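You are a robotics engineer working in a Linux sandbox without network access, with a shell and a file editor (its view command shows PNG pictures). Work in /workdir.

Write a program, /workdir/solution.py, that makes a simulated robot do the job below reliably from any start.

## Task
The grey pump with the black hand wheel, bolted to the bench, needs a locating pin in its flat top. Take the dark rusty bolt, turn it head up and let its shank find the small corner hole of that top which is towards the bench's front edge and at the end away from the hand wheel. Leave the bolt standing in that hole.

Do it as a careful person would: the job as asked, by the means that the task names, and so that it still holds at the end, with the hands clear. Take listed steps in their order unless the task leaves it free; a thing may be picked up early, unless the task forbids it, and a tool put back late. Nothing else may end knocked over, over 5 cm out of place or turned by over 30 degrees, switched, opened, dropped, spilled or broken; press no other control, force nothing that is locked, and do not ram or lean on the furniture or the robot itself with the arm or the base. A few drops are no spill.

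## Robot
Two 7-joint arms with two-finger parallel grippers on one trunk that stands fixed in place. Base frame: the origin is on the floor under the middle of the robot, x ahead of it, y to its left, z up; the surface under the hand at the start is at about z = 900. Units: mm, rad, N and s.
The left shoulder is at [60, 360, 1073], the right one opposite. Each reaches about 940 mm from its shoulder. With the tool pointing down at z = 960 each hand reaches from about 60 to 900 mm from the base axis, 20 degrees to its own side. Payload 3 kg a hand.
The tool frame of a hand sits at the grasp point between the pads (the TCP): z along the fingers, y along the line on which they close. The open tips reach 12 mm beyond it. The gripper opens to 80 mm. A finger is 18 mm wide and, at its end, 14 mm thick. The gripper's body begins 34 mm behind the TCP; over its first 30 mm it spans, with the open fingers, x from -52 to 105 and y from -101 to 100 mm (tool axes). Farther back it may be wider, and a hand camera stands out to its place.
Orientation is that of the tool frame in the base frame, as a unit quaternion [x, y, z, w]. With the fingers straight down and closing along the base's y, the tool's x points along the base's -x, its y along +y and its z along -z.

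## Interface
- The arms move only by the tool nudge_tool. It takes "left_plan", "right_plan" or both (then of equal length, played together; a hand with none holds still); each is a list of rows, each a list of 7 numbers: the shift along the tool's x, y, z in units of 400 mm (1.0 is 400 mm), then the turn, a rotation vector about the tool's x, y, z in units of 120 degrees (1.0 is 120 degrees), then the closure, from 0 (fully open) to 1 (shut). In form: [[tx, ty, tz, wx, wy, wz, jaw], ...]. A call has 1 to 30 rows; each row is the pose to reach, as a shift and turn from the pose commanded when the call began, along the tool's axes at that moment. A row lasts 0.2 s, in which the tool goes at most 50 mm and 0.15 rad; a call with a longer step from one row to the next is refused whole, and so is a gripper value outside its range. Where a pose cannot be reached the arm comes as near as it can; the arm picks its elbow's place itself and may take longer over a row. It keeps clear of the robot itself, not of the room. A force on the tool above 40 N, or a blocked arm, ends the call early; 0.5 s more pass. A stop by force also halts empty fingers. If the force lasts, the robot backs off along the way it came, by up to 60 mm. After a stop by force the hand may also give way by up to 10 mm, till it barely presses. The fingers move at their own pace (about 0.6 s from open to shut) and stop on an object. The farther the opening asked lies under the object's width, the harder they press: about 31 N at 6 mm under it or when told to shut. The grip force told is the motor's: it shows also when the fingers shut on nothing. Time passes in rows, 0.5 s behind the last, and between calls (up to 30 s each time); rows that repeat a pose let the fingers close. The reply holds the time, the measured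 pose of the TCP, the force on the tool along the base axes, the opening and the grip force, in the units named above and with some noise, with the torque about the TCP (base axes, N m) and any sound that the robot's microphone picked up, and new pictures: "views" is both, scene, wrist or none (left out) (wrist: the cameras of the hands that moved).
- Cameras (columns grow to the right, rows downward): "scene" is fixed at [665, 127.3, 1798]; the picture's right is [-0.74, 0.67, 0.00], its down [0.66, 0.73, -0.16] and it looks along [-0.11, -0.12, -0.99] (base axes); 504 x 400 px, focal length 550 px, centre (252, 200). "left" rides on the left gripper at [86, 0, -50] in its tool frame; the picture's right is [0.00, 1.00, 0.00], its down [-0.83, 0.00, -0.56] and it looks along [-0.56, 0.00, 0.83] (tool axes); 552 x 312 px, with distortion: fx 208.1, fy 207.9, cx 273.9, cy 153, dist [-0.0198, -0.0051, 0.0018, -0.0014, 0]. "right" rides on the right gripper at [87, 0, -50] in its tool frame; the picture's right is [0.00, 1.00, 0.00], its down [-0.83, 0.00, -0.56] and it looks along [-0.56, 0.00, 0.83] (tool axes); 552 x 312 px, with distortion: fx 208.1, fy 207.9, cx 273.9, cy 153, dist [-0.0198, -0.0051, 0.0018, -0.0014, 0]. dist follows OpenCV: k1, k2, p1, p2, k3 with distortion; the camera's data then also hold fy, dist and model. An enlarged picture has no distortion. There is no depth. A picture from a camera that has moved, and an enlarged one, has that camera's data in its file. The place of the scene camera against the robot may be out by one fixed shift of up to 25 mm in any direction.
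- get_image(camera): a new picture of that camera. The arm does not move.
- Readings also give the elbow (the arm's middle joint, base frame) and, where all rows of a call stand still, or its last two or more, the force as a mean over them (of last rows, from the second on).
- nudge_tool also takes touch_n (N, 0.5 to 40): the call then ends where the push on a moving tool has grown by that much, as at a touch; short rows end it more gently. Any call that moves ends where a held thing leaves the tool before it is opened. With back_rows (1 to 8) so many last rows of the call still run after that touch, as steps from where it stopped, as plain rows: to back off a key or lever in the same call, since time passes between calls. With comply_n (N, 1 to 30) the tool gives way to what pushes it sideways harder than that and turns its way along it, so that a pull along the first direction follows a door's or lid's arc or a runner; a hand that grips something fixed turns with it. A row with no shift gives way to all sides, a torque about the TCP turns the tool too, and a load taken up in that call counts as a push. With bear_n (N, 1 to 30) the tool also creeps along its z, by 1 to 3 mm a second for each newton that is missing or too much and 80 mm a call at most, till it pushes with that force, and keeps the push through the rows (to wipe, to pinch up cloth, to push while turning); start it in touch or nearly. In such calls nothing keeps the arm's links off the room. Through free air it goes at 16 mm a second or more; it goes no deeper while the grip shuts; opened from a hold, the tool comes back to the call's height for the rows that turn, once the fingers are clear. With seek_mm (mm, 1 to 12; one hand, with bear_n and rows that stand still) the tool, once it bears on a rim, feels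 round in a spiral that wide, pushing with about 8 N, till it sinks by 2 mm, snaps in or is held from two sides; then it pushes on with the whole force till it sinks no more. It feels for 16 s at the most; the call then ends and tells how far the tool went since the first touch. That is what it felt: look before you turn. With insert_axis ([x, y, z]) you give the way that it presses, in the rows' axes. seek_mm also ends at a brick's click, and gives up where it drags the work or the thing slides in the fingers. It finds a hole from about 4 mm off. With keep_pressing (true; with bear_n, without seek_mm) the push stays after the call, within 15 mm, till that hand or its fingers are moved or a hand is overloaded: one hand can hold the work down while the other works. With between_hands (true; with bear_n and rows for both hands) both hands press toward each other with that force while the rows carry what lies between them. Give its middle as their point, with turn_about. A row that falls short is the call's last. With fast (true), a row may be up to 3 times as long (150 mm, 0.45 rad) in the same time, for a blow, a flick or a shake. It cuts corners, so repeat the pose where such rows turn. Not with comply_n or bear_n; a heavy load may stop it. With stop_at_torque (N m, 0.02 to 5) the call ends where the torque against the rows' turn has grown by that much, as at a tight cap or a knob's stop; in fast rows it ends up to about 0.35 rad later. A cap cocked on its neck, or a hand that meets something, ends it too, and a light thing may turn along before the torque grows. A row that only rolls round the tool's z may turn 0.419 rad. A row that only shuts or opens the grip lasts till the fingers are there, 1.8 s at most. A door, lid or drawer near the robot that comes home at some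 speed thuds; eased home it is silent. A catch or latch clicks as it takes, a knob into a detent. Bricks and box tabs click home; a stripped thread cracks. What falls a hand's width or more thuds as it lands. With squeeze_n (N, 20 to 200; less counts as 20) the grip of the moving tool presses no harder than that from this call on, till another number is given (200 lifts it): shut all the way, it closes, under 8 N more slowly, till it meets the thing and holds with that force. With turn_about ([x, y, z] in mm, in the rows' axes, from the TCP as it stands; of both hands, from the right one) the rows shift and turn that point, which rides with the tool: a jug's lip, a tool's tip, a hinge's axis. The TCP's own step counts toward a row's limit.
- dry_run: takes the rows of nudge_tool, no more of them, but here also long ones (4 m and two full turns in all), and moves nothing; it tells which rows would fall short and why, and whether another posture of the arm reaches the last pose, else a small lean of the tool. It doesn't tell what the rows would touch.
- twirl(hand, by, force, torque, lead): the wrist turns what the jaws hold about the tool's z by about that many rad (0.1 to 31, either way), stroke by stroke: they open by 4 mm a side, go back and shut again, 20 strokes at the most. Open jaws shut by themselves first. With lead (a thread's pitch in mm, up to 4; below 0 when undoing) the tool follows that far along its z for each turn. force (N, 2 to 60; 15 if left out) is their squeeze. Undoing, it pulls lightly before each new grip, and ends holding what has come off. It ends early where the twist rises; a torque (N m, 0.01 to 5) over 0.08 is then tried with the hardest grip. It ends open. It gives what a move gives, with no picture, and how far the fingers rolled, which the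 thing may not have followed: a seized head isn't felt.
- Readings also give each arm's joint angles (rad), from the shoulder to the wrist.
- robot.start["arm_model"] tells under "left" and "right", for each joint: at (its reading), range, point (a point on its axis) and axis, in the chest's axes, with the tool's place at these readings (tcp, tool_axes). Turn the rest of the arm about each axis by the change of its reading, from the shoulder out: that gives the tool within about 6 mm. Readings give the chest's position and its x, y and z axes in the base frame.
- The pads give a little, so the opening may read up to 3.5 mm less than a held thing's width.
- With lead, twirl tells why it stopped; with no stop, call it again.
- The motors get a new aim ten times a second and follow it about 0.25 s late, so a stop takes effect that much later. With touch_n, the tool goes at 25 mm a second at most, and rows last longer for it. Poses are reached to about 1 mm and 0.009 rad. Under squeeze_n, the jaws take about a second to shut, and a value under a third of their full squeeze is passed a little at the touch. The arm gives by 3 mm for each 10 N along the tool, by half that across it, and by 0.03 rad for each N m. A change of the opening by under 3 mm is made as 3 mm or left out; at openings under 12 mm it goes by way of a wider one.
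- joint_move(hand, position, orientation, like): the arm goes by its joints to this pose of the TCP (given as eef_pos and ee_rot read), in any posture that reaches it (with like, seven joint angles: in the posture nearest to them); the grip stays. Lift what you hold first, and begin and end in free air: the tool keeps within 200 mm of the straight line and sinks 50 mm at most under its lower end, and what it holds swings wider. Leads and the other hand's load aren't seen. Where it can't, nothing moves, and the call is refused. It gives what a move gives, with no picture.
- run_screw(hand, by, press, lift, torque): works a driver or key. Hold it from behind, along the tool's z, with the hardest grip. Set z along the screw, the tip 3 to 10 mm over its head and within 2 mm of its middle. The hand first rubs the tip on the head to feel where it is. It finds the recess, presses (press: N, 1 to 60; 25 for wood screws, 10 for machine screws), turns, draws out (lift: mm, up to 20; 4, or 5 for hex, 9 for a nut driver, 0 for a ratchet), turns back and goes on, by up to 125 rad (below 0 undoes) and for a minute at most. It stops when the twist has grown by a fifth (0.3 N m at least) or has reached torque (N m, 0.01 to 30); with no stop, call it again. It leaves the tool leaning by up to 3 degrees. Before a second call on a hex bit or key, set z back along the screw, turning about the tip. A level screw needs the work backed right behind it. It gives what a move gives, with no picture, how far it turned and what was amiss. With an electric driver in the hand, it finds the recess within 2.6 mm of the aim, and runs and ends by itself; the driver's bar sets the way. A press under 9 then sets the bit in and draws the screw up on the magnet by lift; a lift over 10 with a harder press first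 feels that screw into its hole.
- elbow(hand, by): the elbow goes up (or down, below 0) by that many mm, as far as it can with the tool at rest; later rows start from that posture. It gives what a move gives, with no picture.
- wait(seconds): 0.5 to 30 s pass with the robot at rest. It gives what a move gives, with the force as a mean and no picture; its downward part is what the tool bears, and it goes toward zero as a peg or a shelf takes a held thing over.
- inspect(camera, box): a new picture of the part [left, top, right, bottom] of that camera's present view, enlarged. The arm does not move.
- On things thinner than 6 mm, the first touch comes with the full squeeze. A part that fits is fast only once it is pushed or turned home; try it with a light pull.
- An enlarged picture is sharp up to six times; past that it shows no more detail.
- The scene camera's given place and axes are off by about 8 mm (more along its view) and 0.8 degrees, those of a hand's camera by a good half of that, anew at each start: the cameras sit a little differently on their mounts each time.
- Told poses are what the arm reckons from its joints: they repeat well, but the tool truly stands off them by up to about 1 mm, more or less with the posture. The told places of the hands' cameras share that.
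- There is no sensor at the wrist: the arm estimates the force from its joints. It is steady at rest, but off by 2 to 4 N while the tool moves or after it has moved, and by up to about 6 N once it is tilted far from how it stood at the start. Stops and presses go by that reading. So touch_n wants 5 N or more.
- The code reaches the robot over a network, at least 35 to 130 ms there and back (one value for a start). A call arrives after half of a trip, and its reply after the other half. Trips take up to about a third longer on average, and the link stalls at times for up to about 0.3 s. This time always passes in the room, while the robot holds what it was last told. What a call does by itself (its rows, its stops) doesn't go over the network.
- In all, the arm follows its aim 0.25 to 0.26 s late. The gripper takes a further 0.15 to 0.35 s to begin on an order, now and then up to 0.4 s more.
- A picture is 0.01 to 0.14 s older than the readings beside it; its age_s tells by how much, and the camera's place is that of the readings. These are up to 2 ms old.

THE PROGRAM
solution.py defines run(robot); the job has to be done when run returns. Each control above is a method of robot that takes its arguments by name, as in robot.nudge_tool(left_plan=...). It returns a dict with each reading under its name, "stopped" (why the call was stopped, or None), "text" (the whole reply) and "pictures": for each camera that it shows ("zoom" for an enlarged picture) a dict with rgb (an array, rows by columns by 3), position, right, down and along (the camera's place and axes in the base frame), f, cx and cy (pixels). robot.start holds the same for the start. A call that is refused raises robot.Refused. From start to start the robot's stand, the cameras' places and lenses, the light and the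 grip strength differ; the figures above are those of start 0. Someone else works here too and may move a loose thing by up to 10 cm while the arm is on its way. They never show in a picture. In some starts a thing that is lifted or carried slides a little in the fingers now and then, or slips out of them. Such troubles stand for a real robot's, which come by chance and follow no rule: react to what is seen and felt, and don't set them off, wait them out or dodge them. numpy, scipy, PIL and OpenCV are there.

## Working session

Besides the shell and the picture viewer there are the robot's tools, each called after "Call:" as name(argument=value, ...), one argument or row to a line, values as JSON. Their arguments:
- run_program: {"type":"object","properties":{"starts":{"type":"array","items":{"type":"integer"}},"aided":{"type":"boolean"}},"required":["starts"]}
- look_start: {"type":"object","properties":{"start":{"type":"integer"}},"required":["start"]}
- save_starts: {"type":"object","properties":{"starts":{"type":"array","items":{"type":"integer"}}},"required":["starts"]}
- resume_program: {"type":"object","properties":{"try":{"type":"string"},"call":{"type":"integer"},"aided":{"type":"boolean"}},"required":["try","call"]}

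Start 0 reads:
t: 0.0
left_eef_pos: [614.3, 280.2, 1206.3]
left_ee_rot: [0.0, 1.0, 0.0, 0.0]
left_contact_force: [0.0, 0.0, 0.0]
left_wrist_torque: [0.0, 0.0, 0.0]
left_grip_width: 80.1
left_finger_force: 0.1
left_joint angles: [0.056, -0.009, 0.087, 1.731, 0.0, 1.419, 0.143]
left_elbow: [138.9, 348.2, 1389.8]
right_eef_pos: [511.1, -163.0, 1263.0]
right_ee_rot: [0.001, 1.0, 0.0, 0.0]
right_contact_force: [0.0, 0.0, 0.0]
right_wrist_torque: [0.0, 0.0, 0.0]
right_grip_width: 80.1
right_finger_force: 0.0
right_joint angles: [0.295, -0.201, 0.103, 1.801, 0.019, 1.541, 0.396]
right_elbow: [74.0, -347.0, 1398.8]
chest position: [0.1, -0.1, 1073.0]
chest axes: [[1.0, -0.0002, 0.0], [0.0002, 1.0, 0.0], [0.0, 0.0, 1.0]]
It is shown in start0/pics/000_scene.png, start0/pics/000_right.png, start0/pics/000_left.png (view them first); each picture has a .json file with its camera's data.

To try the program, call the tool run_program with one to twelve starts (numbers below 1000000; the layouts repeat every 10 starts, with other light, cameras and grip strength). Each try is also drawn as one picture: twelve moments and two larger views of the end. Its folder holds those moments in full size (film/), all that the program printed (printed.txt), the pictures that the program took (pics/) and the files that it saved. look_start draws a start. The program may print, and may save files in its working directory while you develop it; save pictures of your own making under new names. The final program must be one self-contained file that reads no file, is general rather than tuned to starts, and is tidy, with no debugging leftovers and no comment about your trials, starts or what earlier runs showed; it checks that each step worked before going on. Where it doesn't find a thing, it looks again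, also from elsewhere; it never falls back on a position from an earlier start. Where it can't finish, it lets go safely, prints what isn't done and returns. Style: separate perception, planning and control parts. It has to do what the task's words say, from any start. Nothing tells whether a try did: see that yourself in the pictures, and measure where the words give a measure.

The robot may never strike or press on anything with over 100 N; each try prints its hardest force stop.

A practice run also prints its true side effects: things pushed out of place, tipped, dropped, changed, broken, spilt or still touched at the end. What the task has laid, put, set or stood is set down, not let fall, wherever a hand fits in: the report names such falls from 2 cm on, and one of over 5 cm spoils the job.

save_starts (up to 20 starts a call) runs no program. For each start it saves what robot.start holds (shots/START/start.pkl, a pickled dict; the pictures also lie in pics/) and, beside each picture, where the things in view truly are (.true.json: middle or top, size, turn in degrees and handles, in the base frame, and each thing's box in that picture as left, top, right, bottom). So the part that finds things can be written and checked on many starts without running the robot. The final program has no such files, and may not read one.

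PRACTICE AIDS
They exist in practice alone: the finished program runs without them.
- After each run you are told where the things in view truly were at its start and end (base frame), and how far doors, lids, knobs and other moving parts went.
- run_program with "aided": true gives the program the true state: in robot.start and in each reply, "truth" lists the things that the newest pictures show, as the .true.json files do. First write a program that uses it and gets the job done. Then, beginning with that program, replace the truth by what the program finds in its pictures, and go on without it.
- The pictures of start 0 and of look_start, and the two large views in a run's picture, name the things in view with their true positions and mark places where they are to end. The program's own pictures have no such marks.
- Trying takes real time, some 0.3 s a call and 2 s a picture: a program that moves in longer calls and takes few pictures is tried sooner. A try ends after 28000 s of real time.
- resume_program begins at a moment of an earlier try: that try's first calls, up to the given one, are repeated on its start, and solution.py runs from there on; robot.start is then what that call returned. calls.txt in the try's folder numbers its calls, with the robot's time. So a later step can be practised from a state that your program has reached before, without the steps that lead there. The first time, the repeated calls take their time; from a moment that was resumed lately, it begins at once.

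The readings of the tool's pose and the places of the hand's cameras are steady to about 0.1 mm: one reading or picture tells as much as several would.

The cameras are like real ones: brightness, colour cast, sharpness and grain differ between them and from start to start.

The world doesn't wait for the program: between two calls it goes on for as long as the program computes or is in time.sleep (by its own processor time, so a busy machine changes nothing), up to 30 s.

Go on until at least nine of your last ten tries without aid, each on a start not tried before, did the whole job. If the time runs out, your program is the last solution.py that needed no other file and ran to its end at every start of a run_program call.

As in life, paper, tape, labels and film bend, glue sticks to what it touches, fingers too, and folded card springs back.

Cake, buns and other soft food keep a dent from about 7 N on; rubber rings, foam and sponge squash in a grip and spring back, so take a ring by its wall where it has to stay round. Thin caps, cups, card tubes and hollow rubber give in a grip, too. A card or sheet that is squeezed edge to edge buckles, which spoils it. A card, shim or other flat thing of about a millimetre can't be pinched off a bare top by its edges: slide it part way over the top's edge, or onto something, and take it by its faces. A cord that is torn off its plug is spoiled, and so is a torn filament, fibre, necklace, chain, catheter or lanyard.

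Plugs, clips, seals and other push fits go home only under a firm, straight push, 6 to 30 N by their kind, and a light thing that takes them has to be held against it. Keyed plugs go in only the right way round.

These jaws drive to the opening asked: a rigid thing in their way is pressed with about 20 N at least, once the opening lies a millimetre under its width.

```bash
cd /workdir; ls -laR . | head -50; cat start0/pics/*.json; nproc; free -g; python3 -V
```

```text
.:
total 16
drwxr-xr-x  4 agent agent 4096 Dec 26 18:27 .
drwxr-xr-x 22 root  root  4096 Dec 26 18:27 ..
drwxr-xr-x  2 agent agent 4096 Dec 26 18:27 pics
drwxr-xr-x  3 agent agent 4096 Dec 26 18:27 start0

./pics:
total 8
drwxr-xr-x 2 agent agent 4096 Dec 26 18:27 .
drwxr-xr-x 4 agent agent 4096 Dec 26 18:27 ..

./start0:
total 12
drwxr-xr-x 3 agent agent 4096 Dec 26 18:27 .
drwxr-xr-x 4 agent agent 4096 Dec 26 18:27 ..
drwxr-xr-x 2 agent agent 4096 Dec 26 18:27 pics

./start0/pics:
total 916
drwxr-xr-x 2 agent agent   4096 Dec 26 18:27 .
drwxr-xr-x 3 agent agent   4096 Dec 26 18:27 ..
-rw-r--r-- 1 agent agent    270 Jan  1  1970 000_left.json
-rw-r--r-- 1 agent agent 287184 Jan  1  1970 000_left.png
-rw-r--r-- 1 agent agent    276 Jan  1  1970 000_right.json
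-rw-r--r-- 1 agent agent 259658 Jan  1  1970 000_right.png
-rw-r--r-- 1 agent agent    195 Jan  1  1970 000_scene.json
-rw-r--r-- 1 agent agent 362252 Jan  1  1970 000_scene.png
{"position": [527.2, 278.6, 1257.4], "right": [0.0005, 1.0, 0.0004], "down": [0.8264, -0.0006, 0.5632], "along": [0.5632, 0.0, -0.8264], "f": 208.1, "cx": 273.9, "cy": 153.0, "fy": 207.9, "dist": [-0.0198, -0.0051, 0.0018, -0.0014, 0], "model": "radial", "age_s": 0.026}{"position": [424.4, -162.0, 1312.6], "right": [0.0013, 1.0, -0.0005], "down": [0.8269, -0.0008, 0.5624], "along": [0.5624, -0.0011, -0.8269], "f": 208.1, "cx": 273.9, "cy": 153.0, "fy": 207.9, "dist": [-0.0198, -0.0051, 0.0018, -0.0014, 0], "model": "radial", "age_s": 0.019}{"position": [665.0, 127.3, 1798.0], "right": [-0.7395, 0.6731, 0.0], "down": [0.6648, 0.7304, -0.157], "along": [-0.1057, -0.1161, -0.9876], "f": 549.5, "cx": 252.0, "cy": 200.0, "age_s": 0.025}2
               total        used        free      shared  buff/cache   available
Mem:               3           0           3           0           0           3
Swap:              0           0           0
Python 3.13.15
```

View /workdir/start0/pics/000_scene.png

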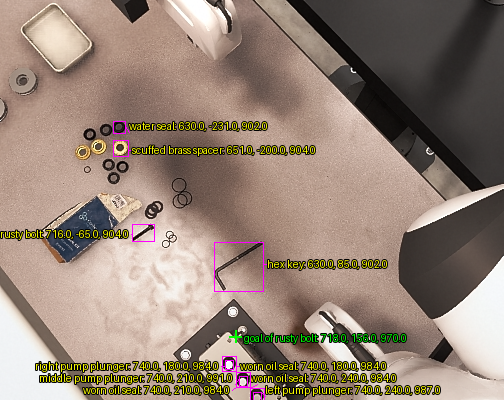

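View /workdir/start0/pics/000_right.png

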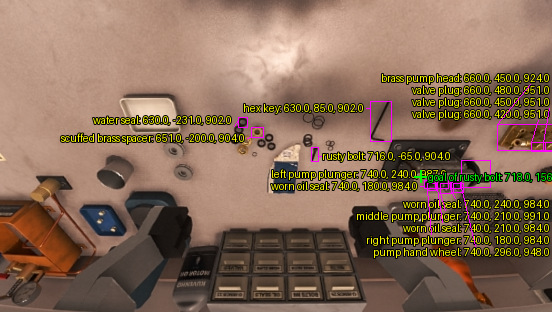

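View /workdir/start0/pics/000_left.png

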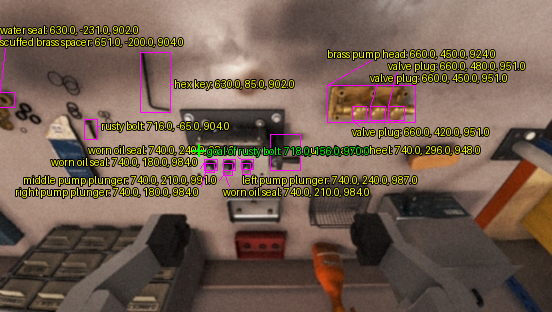

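Call:
save_starts(
  starts=[0,1,2,3,4,5,6,7,8,9,10,11,12,13,14,15,16,17,18,19],
)

```text
shots/0: start.pkl, pics/000_scene.true.json, pics/000_right.true.json, pics/000_left.true.json
shots/1: start.pkl, pics/000_scene.true.json, pics/000_right.true.json, pics/000_left.true.json
shots/2: start.pkl, pics/000_scene.true.json, pics/000_right.true.json, pics/000_left.true.json
shots/3: start.pkl, pics/000_scene.true.json, pics/000_right.true.json, pics/000_left.true.json
shots/4: start.pkl, pics/000_scene.true.json, pics/000_right.true.json, pics/000_left.true.json
shots/5: start.pkl, pics/000_scene.true.json, pics/000_right.true.json, pics/000_left.true.json
shots/6: start.pkl, pics/000_scene.true.json, pics/000_right.true.json, pics/000_left.true.json
shots/7: start.pkl, pics/000_scene.true.json, pics/000_right.true.json, pics/000_left.true.json
shots/8: start.pkl, pics/000_scene.true.json, pics/000_right.true.json, pics/000_left.true.json
shots/9: start.pkl, pics/000_scene.true.json, pics/000_right.true.json, pics/000_left.true.json
shots/10: start.pkl, pics/000_scene.true.json, pics/000_right.true.json, pics/000_left.true.json
shots/11: start.pkl, pics/000_scene.true.json, pics/000_right.true.json, pics/000_left.true.json
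shots/12: start.pkl, pics/000_scene.true.json, pics/000_right.true.json, pics/000_left.true.json
shots/13: start.pkl, pics/000_scene.true.json, pics/000_right.true.json, pics/000_left.true.json
shots/14: start.pkl, pics/000_scene.true.json, pics/000_right.true.json, pics/000_left.true.json
shots/15: start.pkl, pics/000_scene.true.json, pics/000_right.true.json, pics/000_left.true.json
shots/16: start.pkl, pics/000_scene.true.json, pics/000_right.true.json, pics/000_left.true.json
shots/17: start.pkl, pics/000_scene.true.json, pics/000_right.true.json, pics/000_left.true.json
shots/18: start.pkl, pics/000_scene.true.json, pics/000_right.true.json, pics/000_left.true.json
shots/19: start.pkl, pics/000_scene.true.json, pics/000_right.true.json, pics/000_left.true.json
```

```bash
cd /workdir; ls -R shots/0; cat shots/0/pics/000_left.true.json; echo; python3 -c "
import pickle,pprint
d=pickle.load(open('shots/0/start.pkl','rb'))
for k,v in d.items():
    if k=='pictures':
        for c,p in v.items(): print(c,{a:(b if a!='rgb' else b.shape) for a,b in p.items()})
    else: print(k, v)
"; pip list 2>/dev/null
```

```text
shots/0:
pics
start.pkl

shots/0/pics:
000_left.json
000_left.png
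000_left.true.json
000_right.json
000_right.png
000_right.true.json
000_scene.json
000_scene.png
000_scene.true.json
{"time_s": 0.0, "things": [{"name": "rusty bolt", "centre": [716.0, -65.0, 904.0], "size": [10.0, 10.0, 40.0], "yaw": -97.0, "tilt": 87, "foot_top_z": [897.0, 911.0], "box": [84, 119, 97, 139]}, {"name": "front right bolt hole", "top": [718.0, 156.0, 970.0], "size": [6.0, 6.0], "yaw": -90.0}, {"name": "left pump plunger", "centre": [740.0, 240.0, 987.0], "moves": "slides", "axis": [0.0, 0.0, 1.0], "now": -0.0, "shut_open": [-4.0, 4.0], "box": [242, 163, 250, 174]}, {"name": "worn oil seal", "centre": [740.0, 240.0, 984.0], "size": [20.0, 20.0, 5.0], "yaw": -90.0, "tilt": 0, "foot_top_z": [982.0, 987.0], "box": [241, 159, 253, 169]}, {"name": "middle pump plunger", "centre": [740.0, 210.0, 991.0], "moves": "slides", "axis": [0.0, 0.0, 1.0], "now": 3.5, "shut_open": [-4.0, 4.0], "box": [223, 163, 232, 175]}, {"name": "worn oil seal", "centre": [740.0, 210.0, 984.0], "size": [20.0, 20.0, 5.0], "yaw": -40.0, "tilt": 0, "foot_top_z": [982.0, 987.0], "box": [223, 159, 235, 170]}, {"name": "worn oil seal", "centre": [740.0, 180.0, 984.0], "size": [20.0, 20.0, 5.0], "yaw": 10.0, "tilt": 0, "foot_top_z": [982.0, 987.0], "box": [204, 159, 217, 170]}, {"name": "right pump plunger", "centre": [740.0, 180.0, 984.0], "moves": "slides", "axis": [0.0, 0.0, 1.0], "now": -3.5, "shut_open": [-4.0, 4.0], "box": [205, 163, 214, 172]}, {"name": "pump hand wheel", "centre": [740.0, 296.0, 948.0], "handles": [[740.0, 316.0, 970.0]], "moves": "turns", "axis": [0.0, 1.0, 0.0], "pivot": [740.0, 288.0, 946.0], "now": 0.0, "shut_open": [0.0, 360.0], "box": [270, 134, 300, 170]}, {"name": "valve plug", "centre": [660.0, 420.0, 951.0], "size": [22.0, 19.0, 13.0], "yaw": -90.0, "tilt": 0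, "foot_top_z": [944.0, 957.0], "box": [352, 106, 366, 120]}, {"name": "valve plug", "centre": [660.0, 450.0, 951.0], "size": [22.0, 19.0, 13.0], "yaw": -90.0, "tilt": 0, "foot_top_z": [944.0, 957.0], "box": [370, 106, 385, 120]}, {"name": "valve plug", "centre": [660.0, 480.0, 951.0], "size": [22.0, 19.0, 13.0], "yaw": -90.0, "tilt": 0, "foot_top_z": [944.0, 957.0], "box": [388, 106, 404, 120]}, {"name": "brass pump head", "centre": [660.0, 450.0, 924.0], "size": [132.0, 58.0, 48.0], "yaw": -90.0, "tilt": 0, "foot_top_z": [900.0, 948.0], "box": [327, 85, 415, 122]}, {"name": "hex key", "centre": [630.0, 85.0, 902.0], "size": [95.0, 36.0, 5.0], "yaw": -10.0, "tilt": 0, "foot_top_z": [900.0, 905.0], "handles": [[618.0, 72.0, 902.0]], "box": [140, 52, 170, 112]}, {"name": "scuffed brass spacer", "centre": [651.0, -200.0, 904.0], "size": [26.0, 26.0, 8.0], "yaw": -70.0, "tilt": 180, "foot_top_z": [900.0, 908.0], "box": [-4, 92, 14, 107]}, {"name": "water seal", "centre": [630.0, -231.0, 902.0], "size": [21.0, 21.0, 5.0], "yaw": 10.0, "tilt": 180, "foot_top_z": [900.0, 905.0], "box": [-18, 81, -7, 95]}]}
stopped None
text t: 0.0
left_eef_pos: [614.3, 280.2, 1206.3]
left_ee_rot: [0.0, 1.0, 0.0, 0.0]
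left_contact_force: [0.0, 0.0, 0.0]
left_wrist_torque: [0.0, 0.0, 0.0]
left_grip_width: 80.1
left_finger_force: 0.1
left_joint angles: [0.056, -0.009, 0.087, 1.731, 0.0, 1.419, 0.143]
left_elbow: [138.9, 348.2, 1389.8]
right_eef_pos: [511.1, -163.0, 1263.0]
right_ee_rot: [0.001, 1.0, 0.0, 0.0]
right_contact_force: [0.0, 0.0, 0.0]
right_wrist_torque: [0.0, 0.0, 0.0]
right_grip_width: 80.1
right_finger_force: 0.0
right_joint angles: [0.295, -0.201, 0.103, 1.801, 0.019, 1.541, 0.396]
right_elbow: [74.0, -347.0, 1398.8]
chest position: [0.1, -0.1, 1073.0]
chest axes: [[1.0, -0.0002, 0.0], [0.0002, 1.0, 0.0], [0.0, 0.0, 1.0]]
t 0.0
left_eef_pos [614.3, 280.2, 1206.3]
left_ee_rot [0.0, 1.0, 0.0, 0.0]
left_contact_force [0.0, 0.0, 0.0]
left_wrist_torque [0.0, 0.0, 0.0]
left_grip_width 80.1
left_finger_force 0.1
left_joint angles [0.056, -0.009, 0.087, 1.731, 0.0, 1.419, 0.143]
left_elbow [138.9, 348.2, 1389.8]
right_eef_pos [511.1, -163.0, 1263.0]
right_ee_rot [0.001, 1.0, 0.0, 0.0]
right_contact_force [0.0, 0.0, 0.0]
right_wrist_torque [0.0, 0.0, 0.0]
right_grip_width 80.1
right_finger_force 0.0
right_joint angles [0.295, -0.201, 0.103, 1.801, 0.019, 1.541, 0.396]
right_elbow [74.0, -347.0, 1398.8]
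chest position [0.1, -0.1, 1073.0]
chest axes [[1.0, -0.0002, 0.0], [0.0002, 1.0, 0.0], [0.0, 0.0, 1.0]]
scene {'position': array([ 665. ,  127.3, 1798. ]), 'right': array([-0.7395,  0.6731,  0.    ]), 'down': array([ 0.6648,  0.7304, -0.157 ]), 'along': array([-0.1057, -0.1161, -0.9876]), 'f': 549.5, 'cx': 252.0, 'cy': 200.0, 'age_s': 0.025, 'rgb': (400, 504, 3)}
right {'position': array([ 424.4, -162. , 1312.6]), 'right': array([ 1.3e-03,  1.0e+00, -5.0e-04]), 'down': array([ 8.269e-01, -8.000e-04,  5.624e-01]), 'along': array([ 0.5624, -0.0011, -0.8269]), 'f': 208.1, 'cx': 273.9, 'cy': 153.0, 'fy': 207.9, 'dist': array([-0.0198, -0.0051,  0.0018, -0.0014,  0.    ]), 'model': 'radial', 'age_s': 0.019, 'rgb': (312, 552, 3)}
left {'position': array([ 527.2,  278.6, 1257.4]), 'right': array([5.e-04, 1.e+00, 4.e-04]), 'down': array([ 8.264e-01, -6.000e-04,  5.632e-01]), 'along': array([ 0.5632,  0.    , -0.8264]), 'f': 208.1, 'cx': 273.9, 'cy': 153.0, 'fy': 207.9, 'dist': array([-0.0198, -0.0051,  0.0018, -0.0014,  0.    ]), 'model': 'radial', 'age_s': 0.026, 'rgb': (312, 552, 3)}
arm_model {'left': {'at': [0.0555, -0.00838, 0.08709, 1.73049, 0.00052, 1.41895, 0.14294], 'range': [[-2.86234, 2.86234], [-1.72788, 1.72788], [-2.86234, 2.86234], [0.10472, 3.03687], [-2.86234, 2.86234], [-0.57596, 3.12414], [-3.64774, 2.07694]], 'point': [[60.0, 360.0, 0.0], [60.0, 360.0, 0.0], [57.4, 360.1, 316.0], [139.0, 348.4, 316.7], [527.1, 292.6, 340.3], [527.1, 292.6, 340.3], [614.2, 280.1, 233.3]], 'axis': [[0.0, 0.0, -1.0], [0.0555, 0.9985, 0.0], [0.0084, -0.0005, -1.0], [0.1422, 0.9898, 0.0007], [-0.9785, 0.1405, 0.1508], [0.1422, 0.9898, 0.0002], [-0.0004, -0.0001, 1.0]], 'slides': [False, False, False, False, False, False, False], 'tcp': [614.3, 280.2, 133.3], 'tool_axes': [[-1.0,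 -0.0003, -0.0004], [-0.0003, 1.0, 0.0001], [0.0004, 0.0001, -1.0]]}, 'right': {'at': [0.29479, -0.20106, 0.10297, 1.80066, 0.02007, 1.5413, 0.39584], 'range': [[-2.86234, 2.86234], [-1.72788, 1.72788], [-2.86234, 2.86234], [0.10472, 3.03687], [-2.86234, 2.86234], [-0.57596, 3.12414], [-3.64774, 2.07694]], 'point': [[60.0, -360.0, 0.0], [60.0, -360.0, 0.0], [-0.4, -378.3, 309.6], [74.1, -346.9, 326.0], [430.0, -196.6, 397.0], [430.0, -196.6, 397.0], [511.2, -162.8, 289.9]], 'axis': [[0.0, 0.0, 1.0], [-0.2905, 0.9569, 0.0], [-0.191, -0.058, 0.9799], [-0.3853, 0.9225, -0.0205], [0.9226, 0.3847, -0.0299], [-0.3849, 0.923, -0.0005], [-0.0003, -0.0007, -1.0]], 'slides': [False, False, False, False, False, False, False], 'tcp': [511.2, -162.9, 189.9], 'tool_axes': [[-1.0, 0.0008, 0.0003], [0.0008, 1.0, -0.0007], [-0.0003, -0.0007, -1.0]]}}
```

```bash
cd /workdir; python3 -c "
import json,pickle
for s in range(20):
    T={}
    for c in ['scene','right','left']:
        for t in json.load(open(f'shots/{s}/pics/000_{c}.true.json'))['things']:
            T.setdefault(t['name'],{})[c]=t
    d=pickle.load(open(f'shots/{s}/start.pkl','rb'))
    print(s,d['left_eef_pos'],d['right_eef_pos'],d['pictures']['scene']['position'],d['pictures']['scene']['along'],d['pictures']['scene']['f'])
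    for n in T:
        if 'bolt' in n or 'wheel' in n or 'hex' in n:
            t=list(T[n].values())[0]
            print('   ',n,list(T[n]),{k:v for k,v in t.items() if k in('centre','top','yaw','tilt','size','foot_top_z')})
    print('   ',[n for n in T])
"; python3 -c "
import numpy,scipy,cv2,PIL;print(numpy.__version__,scipy.__version__,cv2.__version__,PIL.__version__)
import importlib
for m in ['matplotlib','torch','sklearn','skimage','mujoco','numba']:
    try: importlib.import_module(m);print(m,'ok')
    except Exception as e: print(m,'no')
"
```

```text
0 [614.3, 280.2, 1206.3] [511.1, -163.0, 1263.0] [ 665.   127.3 1798. ] [-0.1057 -0.1161 -0.9876] 549.5
    rusty bolt ['scene', 'right', 'left'] {'centre': [716.0, -65.0, 904.0], 'size': [10.0, 10.0, 40.0], 'yaw': -97.0, 'tilt': 87, 'foot_top_z': [897.0, 911.0]}
    front right bolt hole ['scene', 'right', 'left'] {'top': [718.0, 156.0, 970.0], 'size': [6.0, 6.0], 'yaw': -90.0}
    pump hand wheel ['scene', 'right', 'left'] {'centre': [740.0, 296.0, 948.0]}
    hex key ['scene', 'right', 'left'] {'centre': [630.0, 85.0, 902.0], 'size': [95.0, 36.0, 5.0], 'yaw': -10.0, 'tilt': 0, 'foot_top_z': [900.0, 905.0]}
    ['rusty bolt', 'front right bolt hole', 'left pump plunger', 'worn oil seal', 'middle pump plunger', 'right pump plunger', 'pump hand wheel', 'valve plug', 'brass pump head', 'hex key', 'scuffed brass spacer', 'water seal']
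1 [527.3, 233.3, 1211.4] [636.8, -218.8, 1203.4] [ 911.9  -43.6 1743. ] [-0.3985  0.0485 -0.9159] 549.5
    rusty bolt ['scene', 'right', 'left'] {'centre': [766.0, -115.0, 904.0], 'size': [10.0, 10.0, 40.0], 'yaw': -97.0, 'tilt': 87, 'foot_top_z': [897.0, 911.0]}
    front right bolt hole ['scene', 'right', 'left'] {'top': [768.0, 106.0, 970.0], 'size': [6.0, 6.0], 'yaw': -90.0}
    ['rusty bolt', 'front right bolt hole', 'scuffed brass spacer', 'water seal', 'oil seal', 'large o-ring', 'clean brass spacer', 'torn carton flap', 'back-up washer']
2 [503.9, 173.6, 1251.3] [598.7, -241.8, 1194.4] [ 5.1650e+02 -4.0000e-01  1.7836e+03] [ 0.1522  0.01   -0.9883] 549.5
    rusty bolt ['scene', 'right', 'left'] {'centre': [716.0, -115.0, 904.0], 'size': [10.0, 10.0, 40.0], 'yaw': -97.0, 'tilt': 87, 'foot_top_z': [897.0, 911.0]}
    front right bolt hole ['scene', 'right', 'left'] {'top': [718.0, 106.0, 970.0], 'size': [6.0, 6.0], 'yaw': -90.0}
    ['rusty bolt', 'front right bolt hole', 'scuffed brass spacer', 'water seal', 'oil seal', 'clean brass spacer', 'large o-ring', 'torn carton flap', 'back-up washer']
3 [543.3, 295.3, 1262.4] [504.1, -124.5, 1274.9] [ 764.   156.9 1782.2] [-0.275  -0.1862 -0.9432] 549.5
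    rusty bolt ['scene', 'right', 'left'] {'centre': [716.0, -65.0, 904.0], 'size': [10.0, 10.0, 40.0], 'yaw': -97.0, 'tilt': 87, 'foot_top_z': [897.0, 911.0]}
    front right bolt hole ['scene', 'right', 'left'] {'top': [718.0, 156.0, 970.0], 'size': [6.0, 6.0], 'yaw': -90.0}
    pump hand wheel ['scene', 'right', 'left'] {'centre': [740.0, 296.0, 948.0]}
    ['rusty bolt', 'front right bolt hole', 'left pump plunger', 'worn oil seal', 'middle pump plunger', 'valve plug', 'right pump plunger', 'pump hand wheel', 'large o-ring', 'brass pump head']
4 [627.2, 252.3, 1222.3] [652.8, -247.0, 1227.1] [ 450.8  117.3 1757.1] [ 0.3143 -0.1778 -0.9325] 549.5
    rusty bolt ['scene', 'right', 'left'] {'centre': [766.0, -115.0, 904.0], 'size': [10.0, 10.0, 40.0], 'yaw': -97.0, 'tilt': 87, 'foot_top_z': [897.0, 911.0]}
    front right bolt hole ['scene', 'right', 'left'] {'top': [768.0, 106.0, 970.0], 'size': [6.0, 6.0], 'yaw': -90.0}
    pump hand wheel ['scene', 'right', 'left'] {'centre': [790.0, 246.0, 948.0]}
    ['rusty bolt', 'front right bolt hole', 'left pump plunger', 'worn oil seal', 'middle pump plunger', 'valve plug', 'right pump plunger', 'pump hand wheel', 'scuffed brass spacer', 'water seal', 'oil seal']
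5 [616.5, 196.3, 1207.1] [579.2, -300.4, 1238.0] [ 626.6  153.5 1768.7] [-0.0255 -0.2334 -0.972 ] 549.5
    rusty bolt ['scene', 'right', 'left'] {'centre': [716.0, -115.0, 904.0], 'size': [10.0, 10.0, 40.0], 'yaw': -97.0, 'tilt': 87, 'foot_top_z': [897.0, 911.0]}
    front right bolt hole ['scene', 'right', 'left'] {'top': [718.0, 106.0, 970.0], 'size': [6.0, 6.0], 'yaw': -90.0}
    pump hand wheel ['scene', 'right', 'left'] {'centre': [740.0, 246.0, 948.0]}
    ['rusty bolt', 'front right bolt hole', 'middle pump plunger', 'left pump plunger', 'worn oil seal', 'right pump plunger', 'pump hand wheel', 'valve plug', 'water seal', 'scuffed brass spacer']
6 [526.2, 209.5, 1208.0] [659.9, -191.7, 1187.7] [ 599.   201.4 1762.4] [ 0.0021 -0.2472 -0.969 ] 549.5
    rusty bolt ['scene', 'right', 'left'] {'centre': [716.0, -65.0, 904.0], 'size': [10.0, 10.0, 40.0], 'yaw': -97.0, 'tilt': 87, 'foot_top_z': [897.0, 911.0]}
    front right bolt hole ['scene', 'right', 'left'] {'top': [718.0, 156.0, 970.0], 'size': [6.0, 6.0], 'yaw': -90.0}
    ['rusty bolt', 'front right bolt hole', 'scuffed brass spacer', 'oil seal', 'clean brass spacer', 'water seal', 'torn carton flap', 'middle pump plunger', 'back-up washer']
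7 [590.3, 249.8, 1237.8] [487.2, -253.8, 1228.5] [ 807.2  167.5 1795.4] [-0.2869 -0.2841 -0.9149] 489.0
    rusty bolt ['scene', 'right', 'left'] {'centre': [766.0, -115.0, 904.0], 'size': [10.0, 10.0, 40.0], 'yaw': -97.0, 'tilt': 87, 'foot_top_z': [897.0, 911.0]}
    front right bolt hole ['scene', 'right', 'left'] {'top': [768.0, 106.0, 970.0], 'size': [6.0, 6.0], 'yaw': -90.0}
    pump hand wheel ['scene', 'right', 'left'] {'centre': [790.0, 246.0, 948.0]}
    ['rusty bolt', 'front right bolt hole', 'left pump plunger', 'worn oil seal', 'middle pump plunger', 'valve plug', 'right pump plunger', 'pump hand wheel', 'brass pump head', 'water seal', 'scuffed brass spacer']
8 [534.9, 241.3, 1279.9] [535.7, -220.5, 1227.3] [ 649.     0.  1813.7] [-0.0954  0.0239 -0.9951] 549.5
    rusty bolt ['scene', 'right', 'left'] {'centre': [716.0, -115.0, 904.0], 'size': [10.0, 10.0, 40.0], 'yaw': -97.0, 'tilt': 87, 'foot_top_z': [897.0, 911.0]}
    front right bolt hole ['scene', 'right', 'left'] {'top': [718.0, 106.0, 970.0], 'size': [6.0, 6.0], 'yaw': -90.0}
    ['rusty bolt', 'front right bolt hole', 'scuffed brass spacer', 'water seal', 'large o-ring', 'oil seal', 'clean brass spacer', 'left pump plunger', 'worn oil seal', 'middle pump plunger']
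9 [500.1, 257.8, 1220.7] [477.2, -213.4, 1276.3] [ 517.   -39.4 1827.2] [ 0.1254  0.1455 -0.9814] 549.5
    rusty bolt ['scene', 'right', 'left'] {'centre': [716.0, -65.0, 904.0], 'size': [10.0, 10.0, 40.0], 'yaw': -97.0, 'tilt': 87, 'foot_top_z': [897.0, 911.0]}
    front right bolt hole ['scene', 'right', 'left'] {'top': [718.0, 156.0, 970.0], 'size': [6.0, 6.0], 'yaw': -90.0}
    pump hand wheel ['scene', 'right', 'left'] {'centre': [740.0, 296.0, 948.0]}
    hex key ['scene', 'right', 'left'] {'centre': [630.0, 85.0, 902.0], 'size': [95.0, 36.0, 5.0], 'yaw': -10.0, 'tilt': 0, 'foot_top_z': [900.0, 905.0]}
    ['rusty bolt', 'front right bolt hole', 'left pump plunger', 'middle pump plunger', 'worn oil seal', 'right pump plunger', 'valve plug', 'pump hand wheel', 'brass pump head', 'hex key', 'water seal', 'scuffed brass spacer']
10 [565.0, 334.9, 1269.3] [509.0, -187.0, 1262.5] [ 881.9  126.  1778. ] [-0.415  -0.0469 -0.9086] 503.8
    rusty bolt ['scene', 'right', 'left'] {'centre': [716.0, -65.0, 904.0], 'size': [10.0, 10.0, 40.0], 'yaw': -97.0, 'tilt': 87, 'foot_top_z': [897.0, 911.0]}
    front right bolt hole ['scene', 'right', 'left'] {'top': [718.0, 156.0, 970.0], 'size': [6.0, 6.0], 'yaw': -90.0}
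    pump hand wheel ['scene', 'right', 'left'] {'centre': [740.0, 296.0, 948.0]}
    ['rusty bolt', 'front right bolt hole', 'valve plug', 'left pump plunger', 'worn oil seal', 'middle pump plunger', 'pump hand wheel', 'right pump plunger', 'brass pump head', 'water seal', 'scuffed brass spacer']
11 [549.2, 219.9, 1211.5] [630.4, -255.6, 1184.7] [ 433.3  -15.4 1762.5] [ 0.3651  0.0428 -0.93  ] 549.5
    rusty bolt ['scene', 'right', 'left'] {'centre': [766.0, -115.0, 904.0], 'size': [10.0, 10.0, 40.0], 'yaw': -97.0, 'tilt': 87, 'foot_top_z': [897.0, 911.0]}
    front right bolt hole ['scene', 'right', 'left'] {'top': [768.0, 106.0, 970.0], 'size': [6.0, 6.0], 'yaw': -90.0}
    ['rusty bolt', 'front right bolt hole', 'water seal', 'scuffed brass spacer', 'oil seal', 'clean brass spacer', 'large o-ring', 'torn carton flap', 'back-up washer']
12 [602.3, 291.2, 1223.0] [529.1, -231.8, 1262.4] [ 617.  -207.8 1790.6] [-0.028   0.3097 -0.9504] 549.5
    rusty bolt ['scene', 'right', 'left'] {'centre': [716.0, -115.0, 904.0], 'size': [10.0, 10.0, 40.0], 'yaw': -97.0, 'tilt': 87, 'foot_top_z': [897.0, 911.0]}
    front right bolt hole ['scene', 'right', 'left'] {'top': [718.0, 106.0, 970.0], 'size': [6.0, 6.0], 'yaw': -90.0}
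    pump hand wheel ['scene', 'right', 'left'] {'centre': [740.0, 246.0, 948.0]}
    ['rusty bolt', 'front right bolt hole', 'valve plug', 'left pump plunger', 'worn oil seal', 'middle pump plunger', 'pump hand wheel', 'right pump plunger', 'brass pump head', 'water seal', 'scuffed brass spacer']
13 [464.6, 229.5, 1222.1] [529.3, -198.2, 1213.1] [ 601.3 -183.9 1767.5] [-0.0089  0.363  -0.9318] 549.5
    rusty bolt ['scene', 'right', 'left'] {'centre': [716.0, -65.0, 904.0], 'size': [10.0, 10.0, 40.0], 'yaw': -97.0, 'tilt': 87, 'foot_top_z': [897.0, 911.0]}
    front right bolt hole ['scene', 'right', 'left'] {'top': [718.0, 156.0, 970.0], 'size': [6.0, 6.0], 'yaw': -90.0}
    ['rusty bolt', 'front right bolt hole', 'water seal', 'scuffed brass spacer', 'oil seal', 'large o-ring', 'clean brass spacer', 'middle pump plunger', 'left pump plunger']
14 [503.7, 233.3, 1214.5] [579.9, -186.7, 1232.4] [ 845.3  -49.7 1762.5] [-0.2869  0.1756 -0.9417] 488.0
    rusty bolt ['scene', 'right', 'left'] {'centre': [766.0, -115.0, 904.0], 'size': [10.0, 10.0, 40.0], 'yaw': -97.0, 'tilt': 87, 'foot_top_z': [897.0, 911.0]}
    front right bolt hole ['scene', 'right', 'left'] {'top': [768.0, 106.0, 970.0], 'size': [6.0, 6.0], 'yaw': -90.0}
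    ['rusty bolt', 'front right bolt hole', 'large o-ring', 'scuffed brass spacer', 'water seal', 'oil seal', 'valve plug', 'back-up washer', 'left pump plunger', 'worn oil seal']
15 [566.3, 213.2, 1203.0] [620.3, -197.0, 1238.8] [ 677.    52.6 1780.3] [-0.121  -0.0721 -0.99  ] 549.5
    rusty bolt ['scene', 'right', 'left'] {'centre': [716.0, -115.0, 904.0], 'size': [10.0, 10.0, 40.0], 'yaw': -97.0, 'tilt': 87, 'foot_top_z': [897.0, 911.0]}
    front right bolt hole ['scene', 'right', 'left'] {'top': [718.0, 106.0, 970.0], 'size': [6.0, 6.0], 'yaw': -90.0}
    pump hand wheel ['scene', 'right', 'left'] {'centre': [740.0, 246.0, 948.0]}
    ['rusty bolt', 'front right bolt hole', 'left pump plunger', 'middle pump plunger', 'worn oil seal', 'right pump plunger', 'pump hand wheel', 'valve plug', 'scuffed brass spacer', 'oil seal', 'large o-ring']
16 [505.3, 210.9, 1212.7] [495.0, -230.5, 1232.1] [ 334.2   17.3 1747.3] [ 0.4404  0.0574 -0.896 ] 549.5
    rusty bolt ['scene', 'right', 'left'] {'centre': [716.0, -65.0, 904.0], 'size': [10.0, 10.0, 40.0], 'yaw': -97.0, 'tilt': 87, 'foot_top_z': [897.0, 911.0]}
    front right bolt hole ['scene', 'right', 'left'] {'top': [718.0, 156.0, 970.0], 'size': [6.0, 6.0], 'yaw': -90.0}
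    pump hand wheel ['scene', 'right', 'left'] {'centre': [740.0, 296.0, 948.0]}
    hex key ['scene', 'right', 'left'] {'centre': [630.0, 85.0, 902.0], 'size': [95.0, 36.0, 5.0], 'yaw': -10.0, 'tilt': 0, 'foot_top_z': [900.0, 905.0]}
    ['rusty bolt', 'front right bolt hole', 'middle pump plunger', 'left pump plunger', 'worn oil seal', 'right pump plunger', 'water seal', 'scuffed brass spacer', 'pump hand wheel', 'hex key', 'valve plug', 'clean brass spacer']
17 [590.6, 310.9, 1262.6] [593.7, -286.1, 1264.7] [ 571.   -66.6 1852.4] [ 0.1159  0.1186 -0.9862] 549.5
    rusty bolt ['scene', 'right', 'left'] {'centre': [766.0, -115.0, 904.0], 'size': [10.0, 10.0, 40.0], 'yaw': -97.0, 'tilt': 87, 'foot_top_z': [897.0, 911.0]}
    front right bolt hole ['scene', 'right', 'left'] {'top': [768.0, 106.0, 970.0], 'size': [6.0, 6.0], 'yaw': -90.0}
    pump hand wheel ['scene', 'right', 'left'] {'centre': [790.0, 246.0, 948.0]}
    ['rusty bolt', 'front right bolt hole', 'valve plug', 'left pump plunger', 'worn oil seal', 'middle pump plunger', 'water seal', 'brass pump head', 'scuffed brass spacer', 'pump hand wheel', 'clean brass spacer']
18 [506.6, 168.2, 1217.0] [522.3, -286.1, 1264.7] [ 439.9  -72.5 1788.2] [ 0.2587  0.1369 -0.9562] 549.5
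    rusty bolt ['scene', 'right', 'left'] {'centre': [716.0, -115.0, 904.0], 'size': [10.0, 10.0, 40.0], 'yaw': -97.0, 'tilt': 87, 'foot_top_z': [897.0, 911.0]}
    front right bolt hole ['scene', 'right', 'left'] {'top': [718.0, 106.0, 970.0], 'size': [6.0, 6.0], 'yaw': -90.0}
    pump hand wheel ['scene', 'right', 'left'] {'centre': [740.0, 246.0, 948.0]}
    hex key ['scene', 'right', 'left'] {'centre': [630.0, 35.0, 902.0], 'size': [95.0, 36.0, 5.0], 'yaw': -10.0, 'tilt': 0, 'foot_top_z': [900.0, 905.0]}
    ['rusty bolt', 'front right bolt hole', 'middle pump plunger', 'left pump plunger', 'worn oil seal', 'right pump plunger', 'pump hand wheel', 'valve plug', 'hex key', 'water seal', 'scuffed brass spacer']
19 [623.8, 258.5, 1226.3] [502.0, -155.3, 1198.8] [ 426.1   52.9 1760.1] [ 0.3082 -0.0162 -0.9512] 549.5
    rusty bolt ['scene', 'right', 'left'] {'centre': [716.0, -65.0, 904.0], 'size': [10.0, 10.0, 40.0], 'yaw': -97.0, 'tilt': 87, 'foot_top_z': [897.0, 911.0]}
    front right bolt hole ['scene', 'right', 'left'] {'top': [718.0, 156.0, 970.0], 'size': [6.0, 6.0], 'yaw': -90.0}
    pump hand wheel ['scene', 'right', 'left'] {'centre': [740.0, 296.0, 948.0]}
    ['rusty bolt', 'front right bolt hole', 'left pump plunger', 'middle pump plunger', 'worn oil seal', 'right pump plunger', 'pump hand wheel', 'valve plug', 'large o-ring', 'water seal', 'scuffed brass spacer']
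2.3.5 1.16.1 4.12.0 12.3.0
matplotlib no
torch no
sklearn no
skimage no
mujoco ok
numba no
```

```bash
cd /workdir; mkdir -p dev; python3 -c "
import cv2,numpy as np
for name,rng in (('a',range(0,5)),('b',range(5,10))):
    rows=[]
    for s in rng:
        ims=[cv2.imread(f'shots/{s}/pics/000_{c}.png') for c in ['scene','left','right']]
        ims[0]=cv2.resize(ims[0],(393,312),interpolation=cv2.INTER_AREA)
        rows.append(np.hstack(ims))
    cv2.imwrite(f'dev/ov_{name}.png',np.vstack(rows))
"
```

```text
(no output)
```

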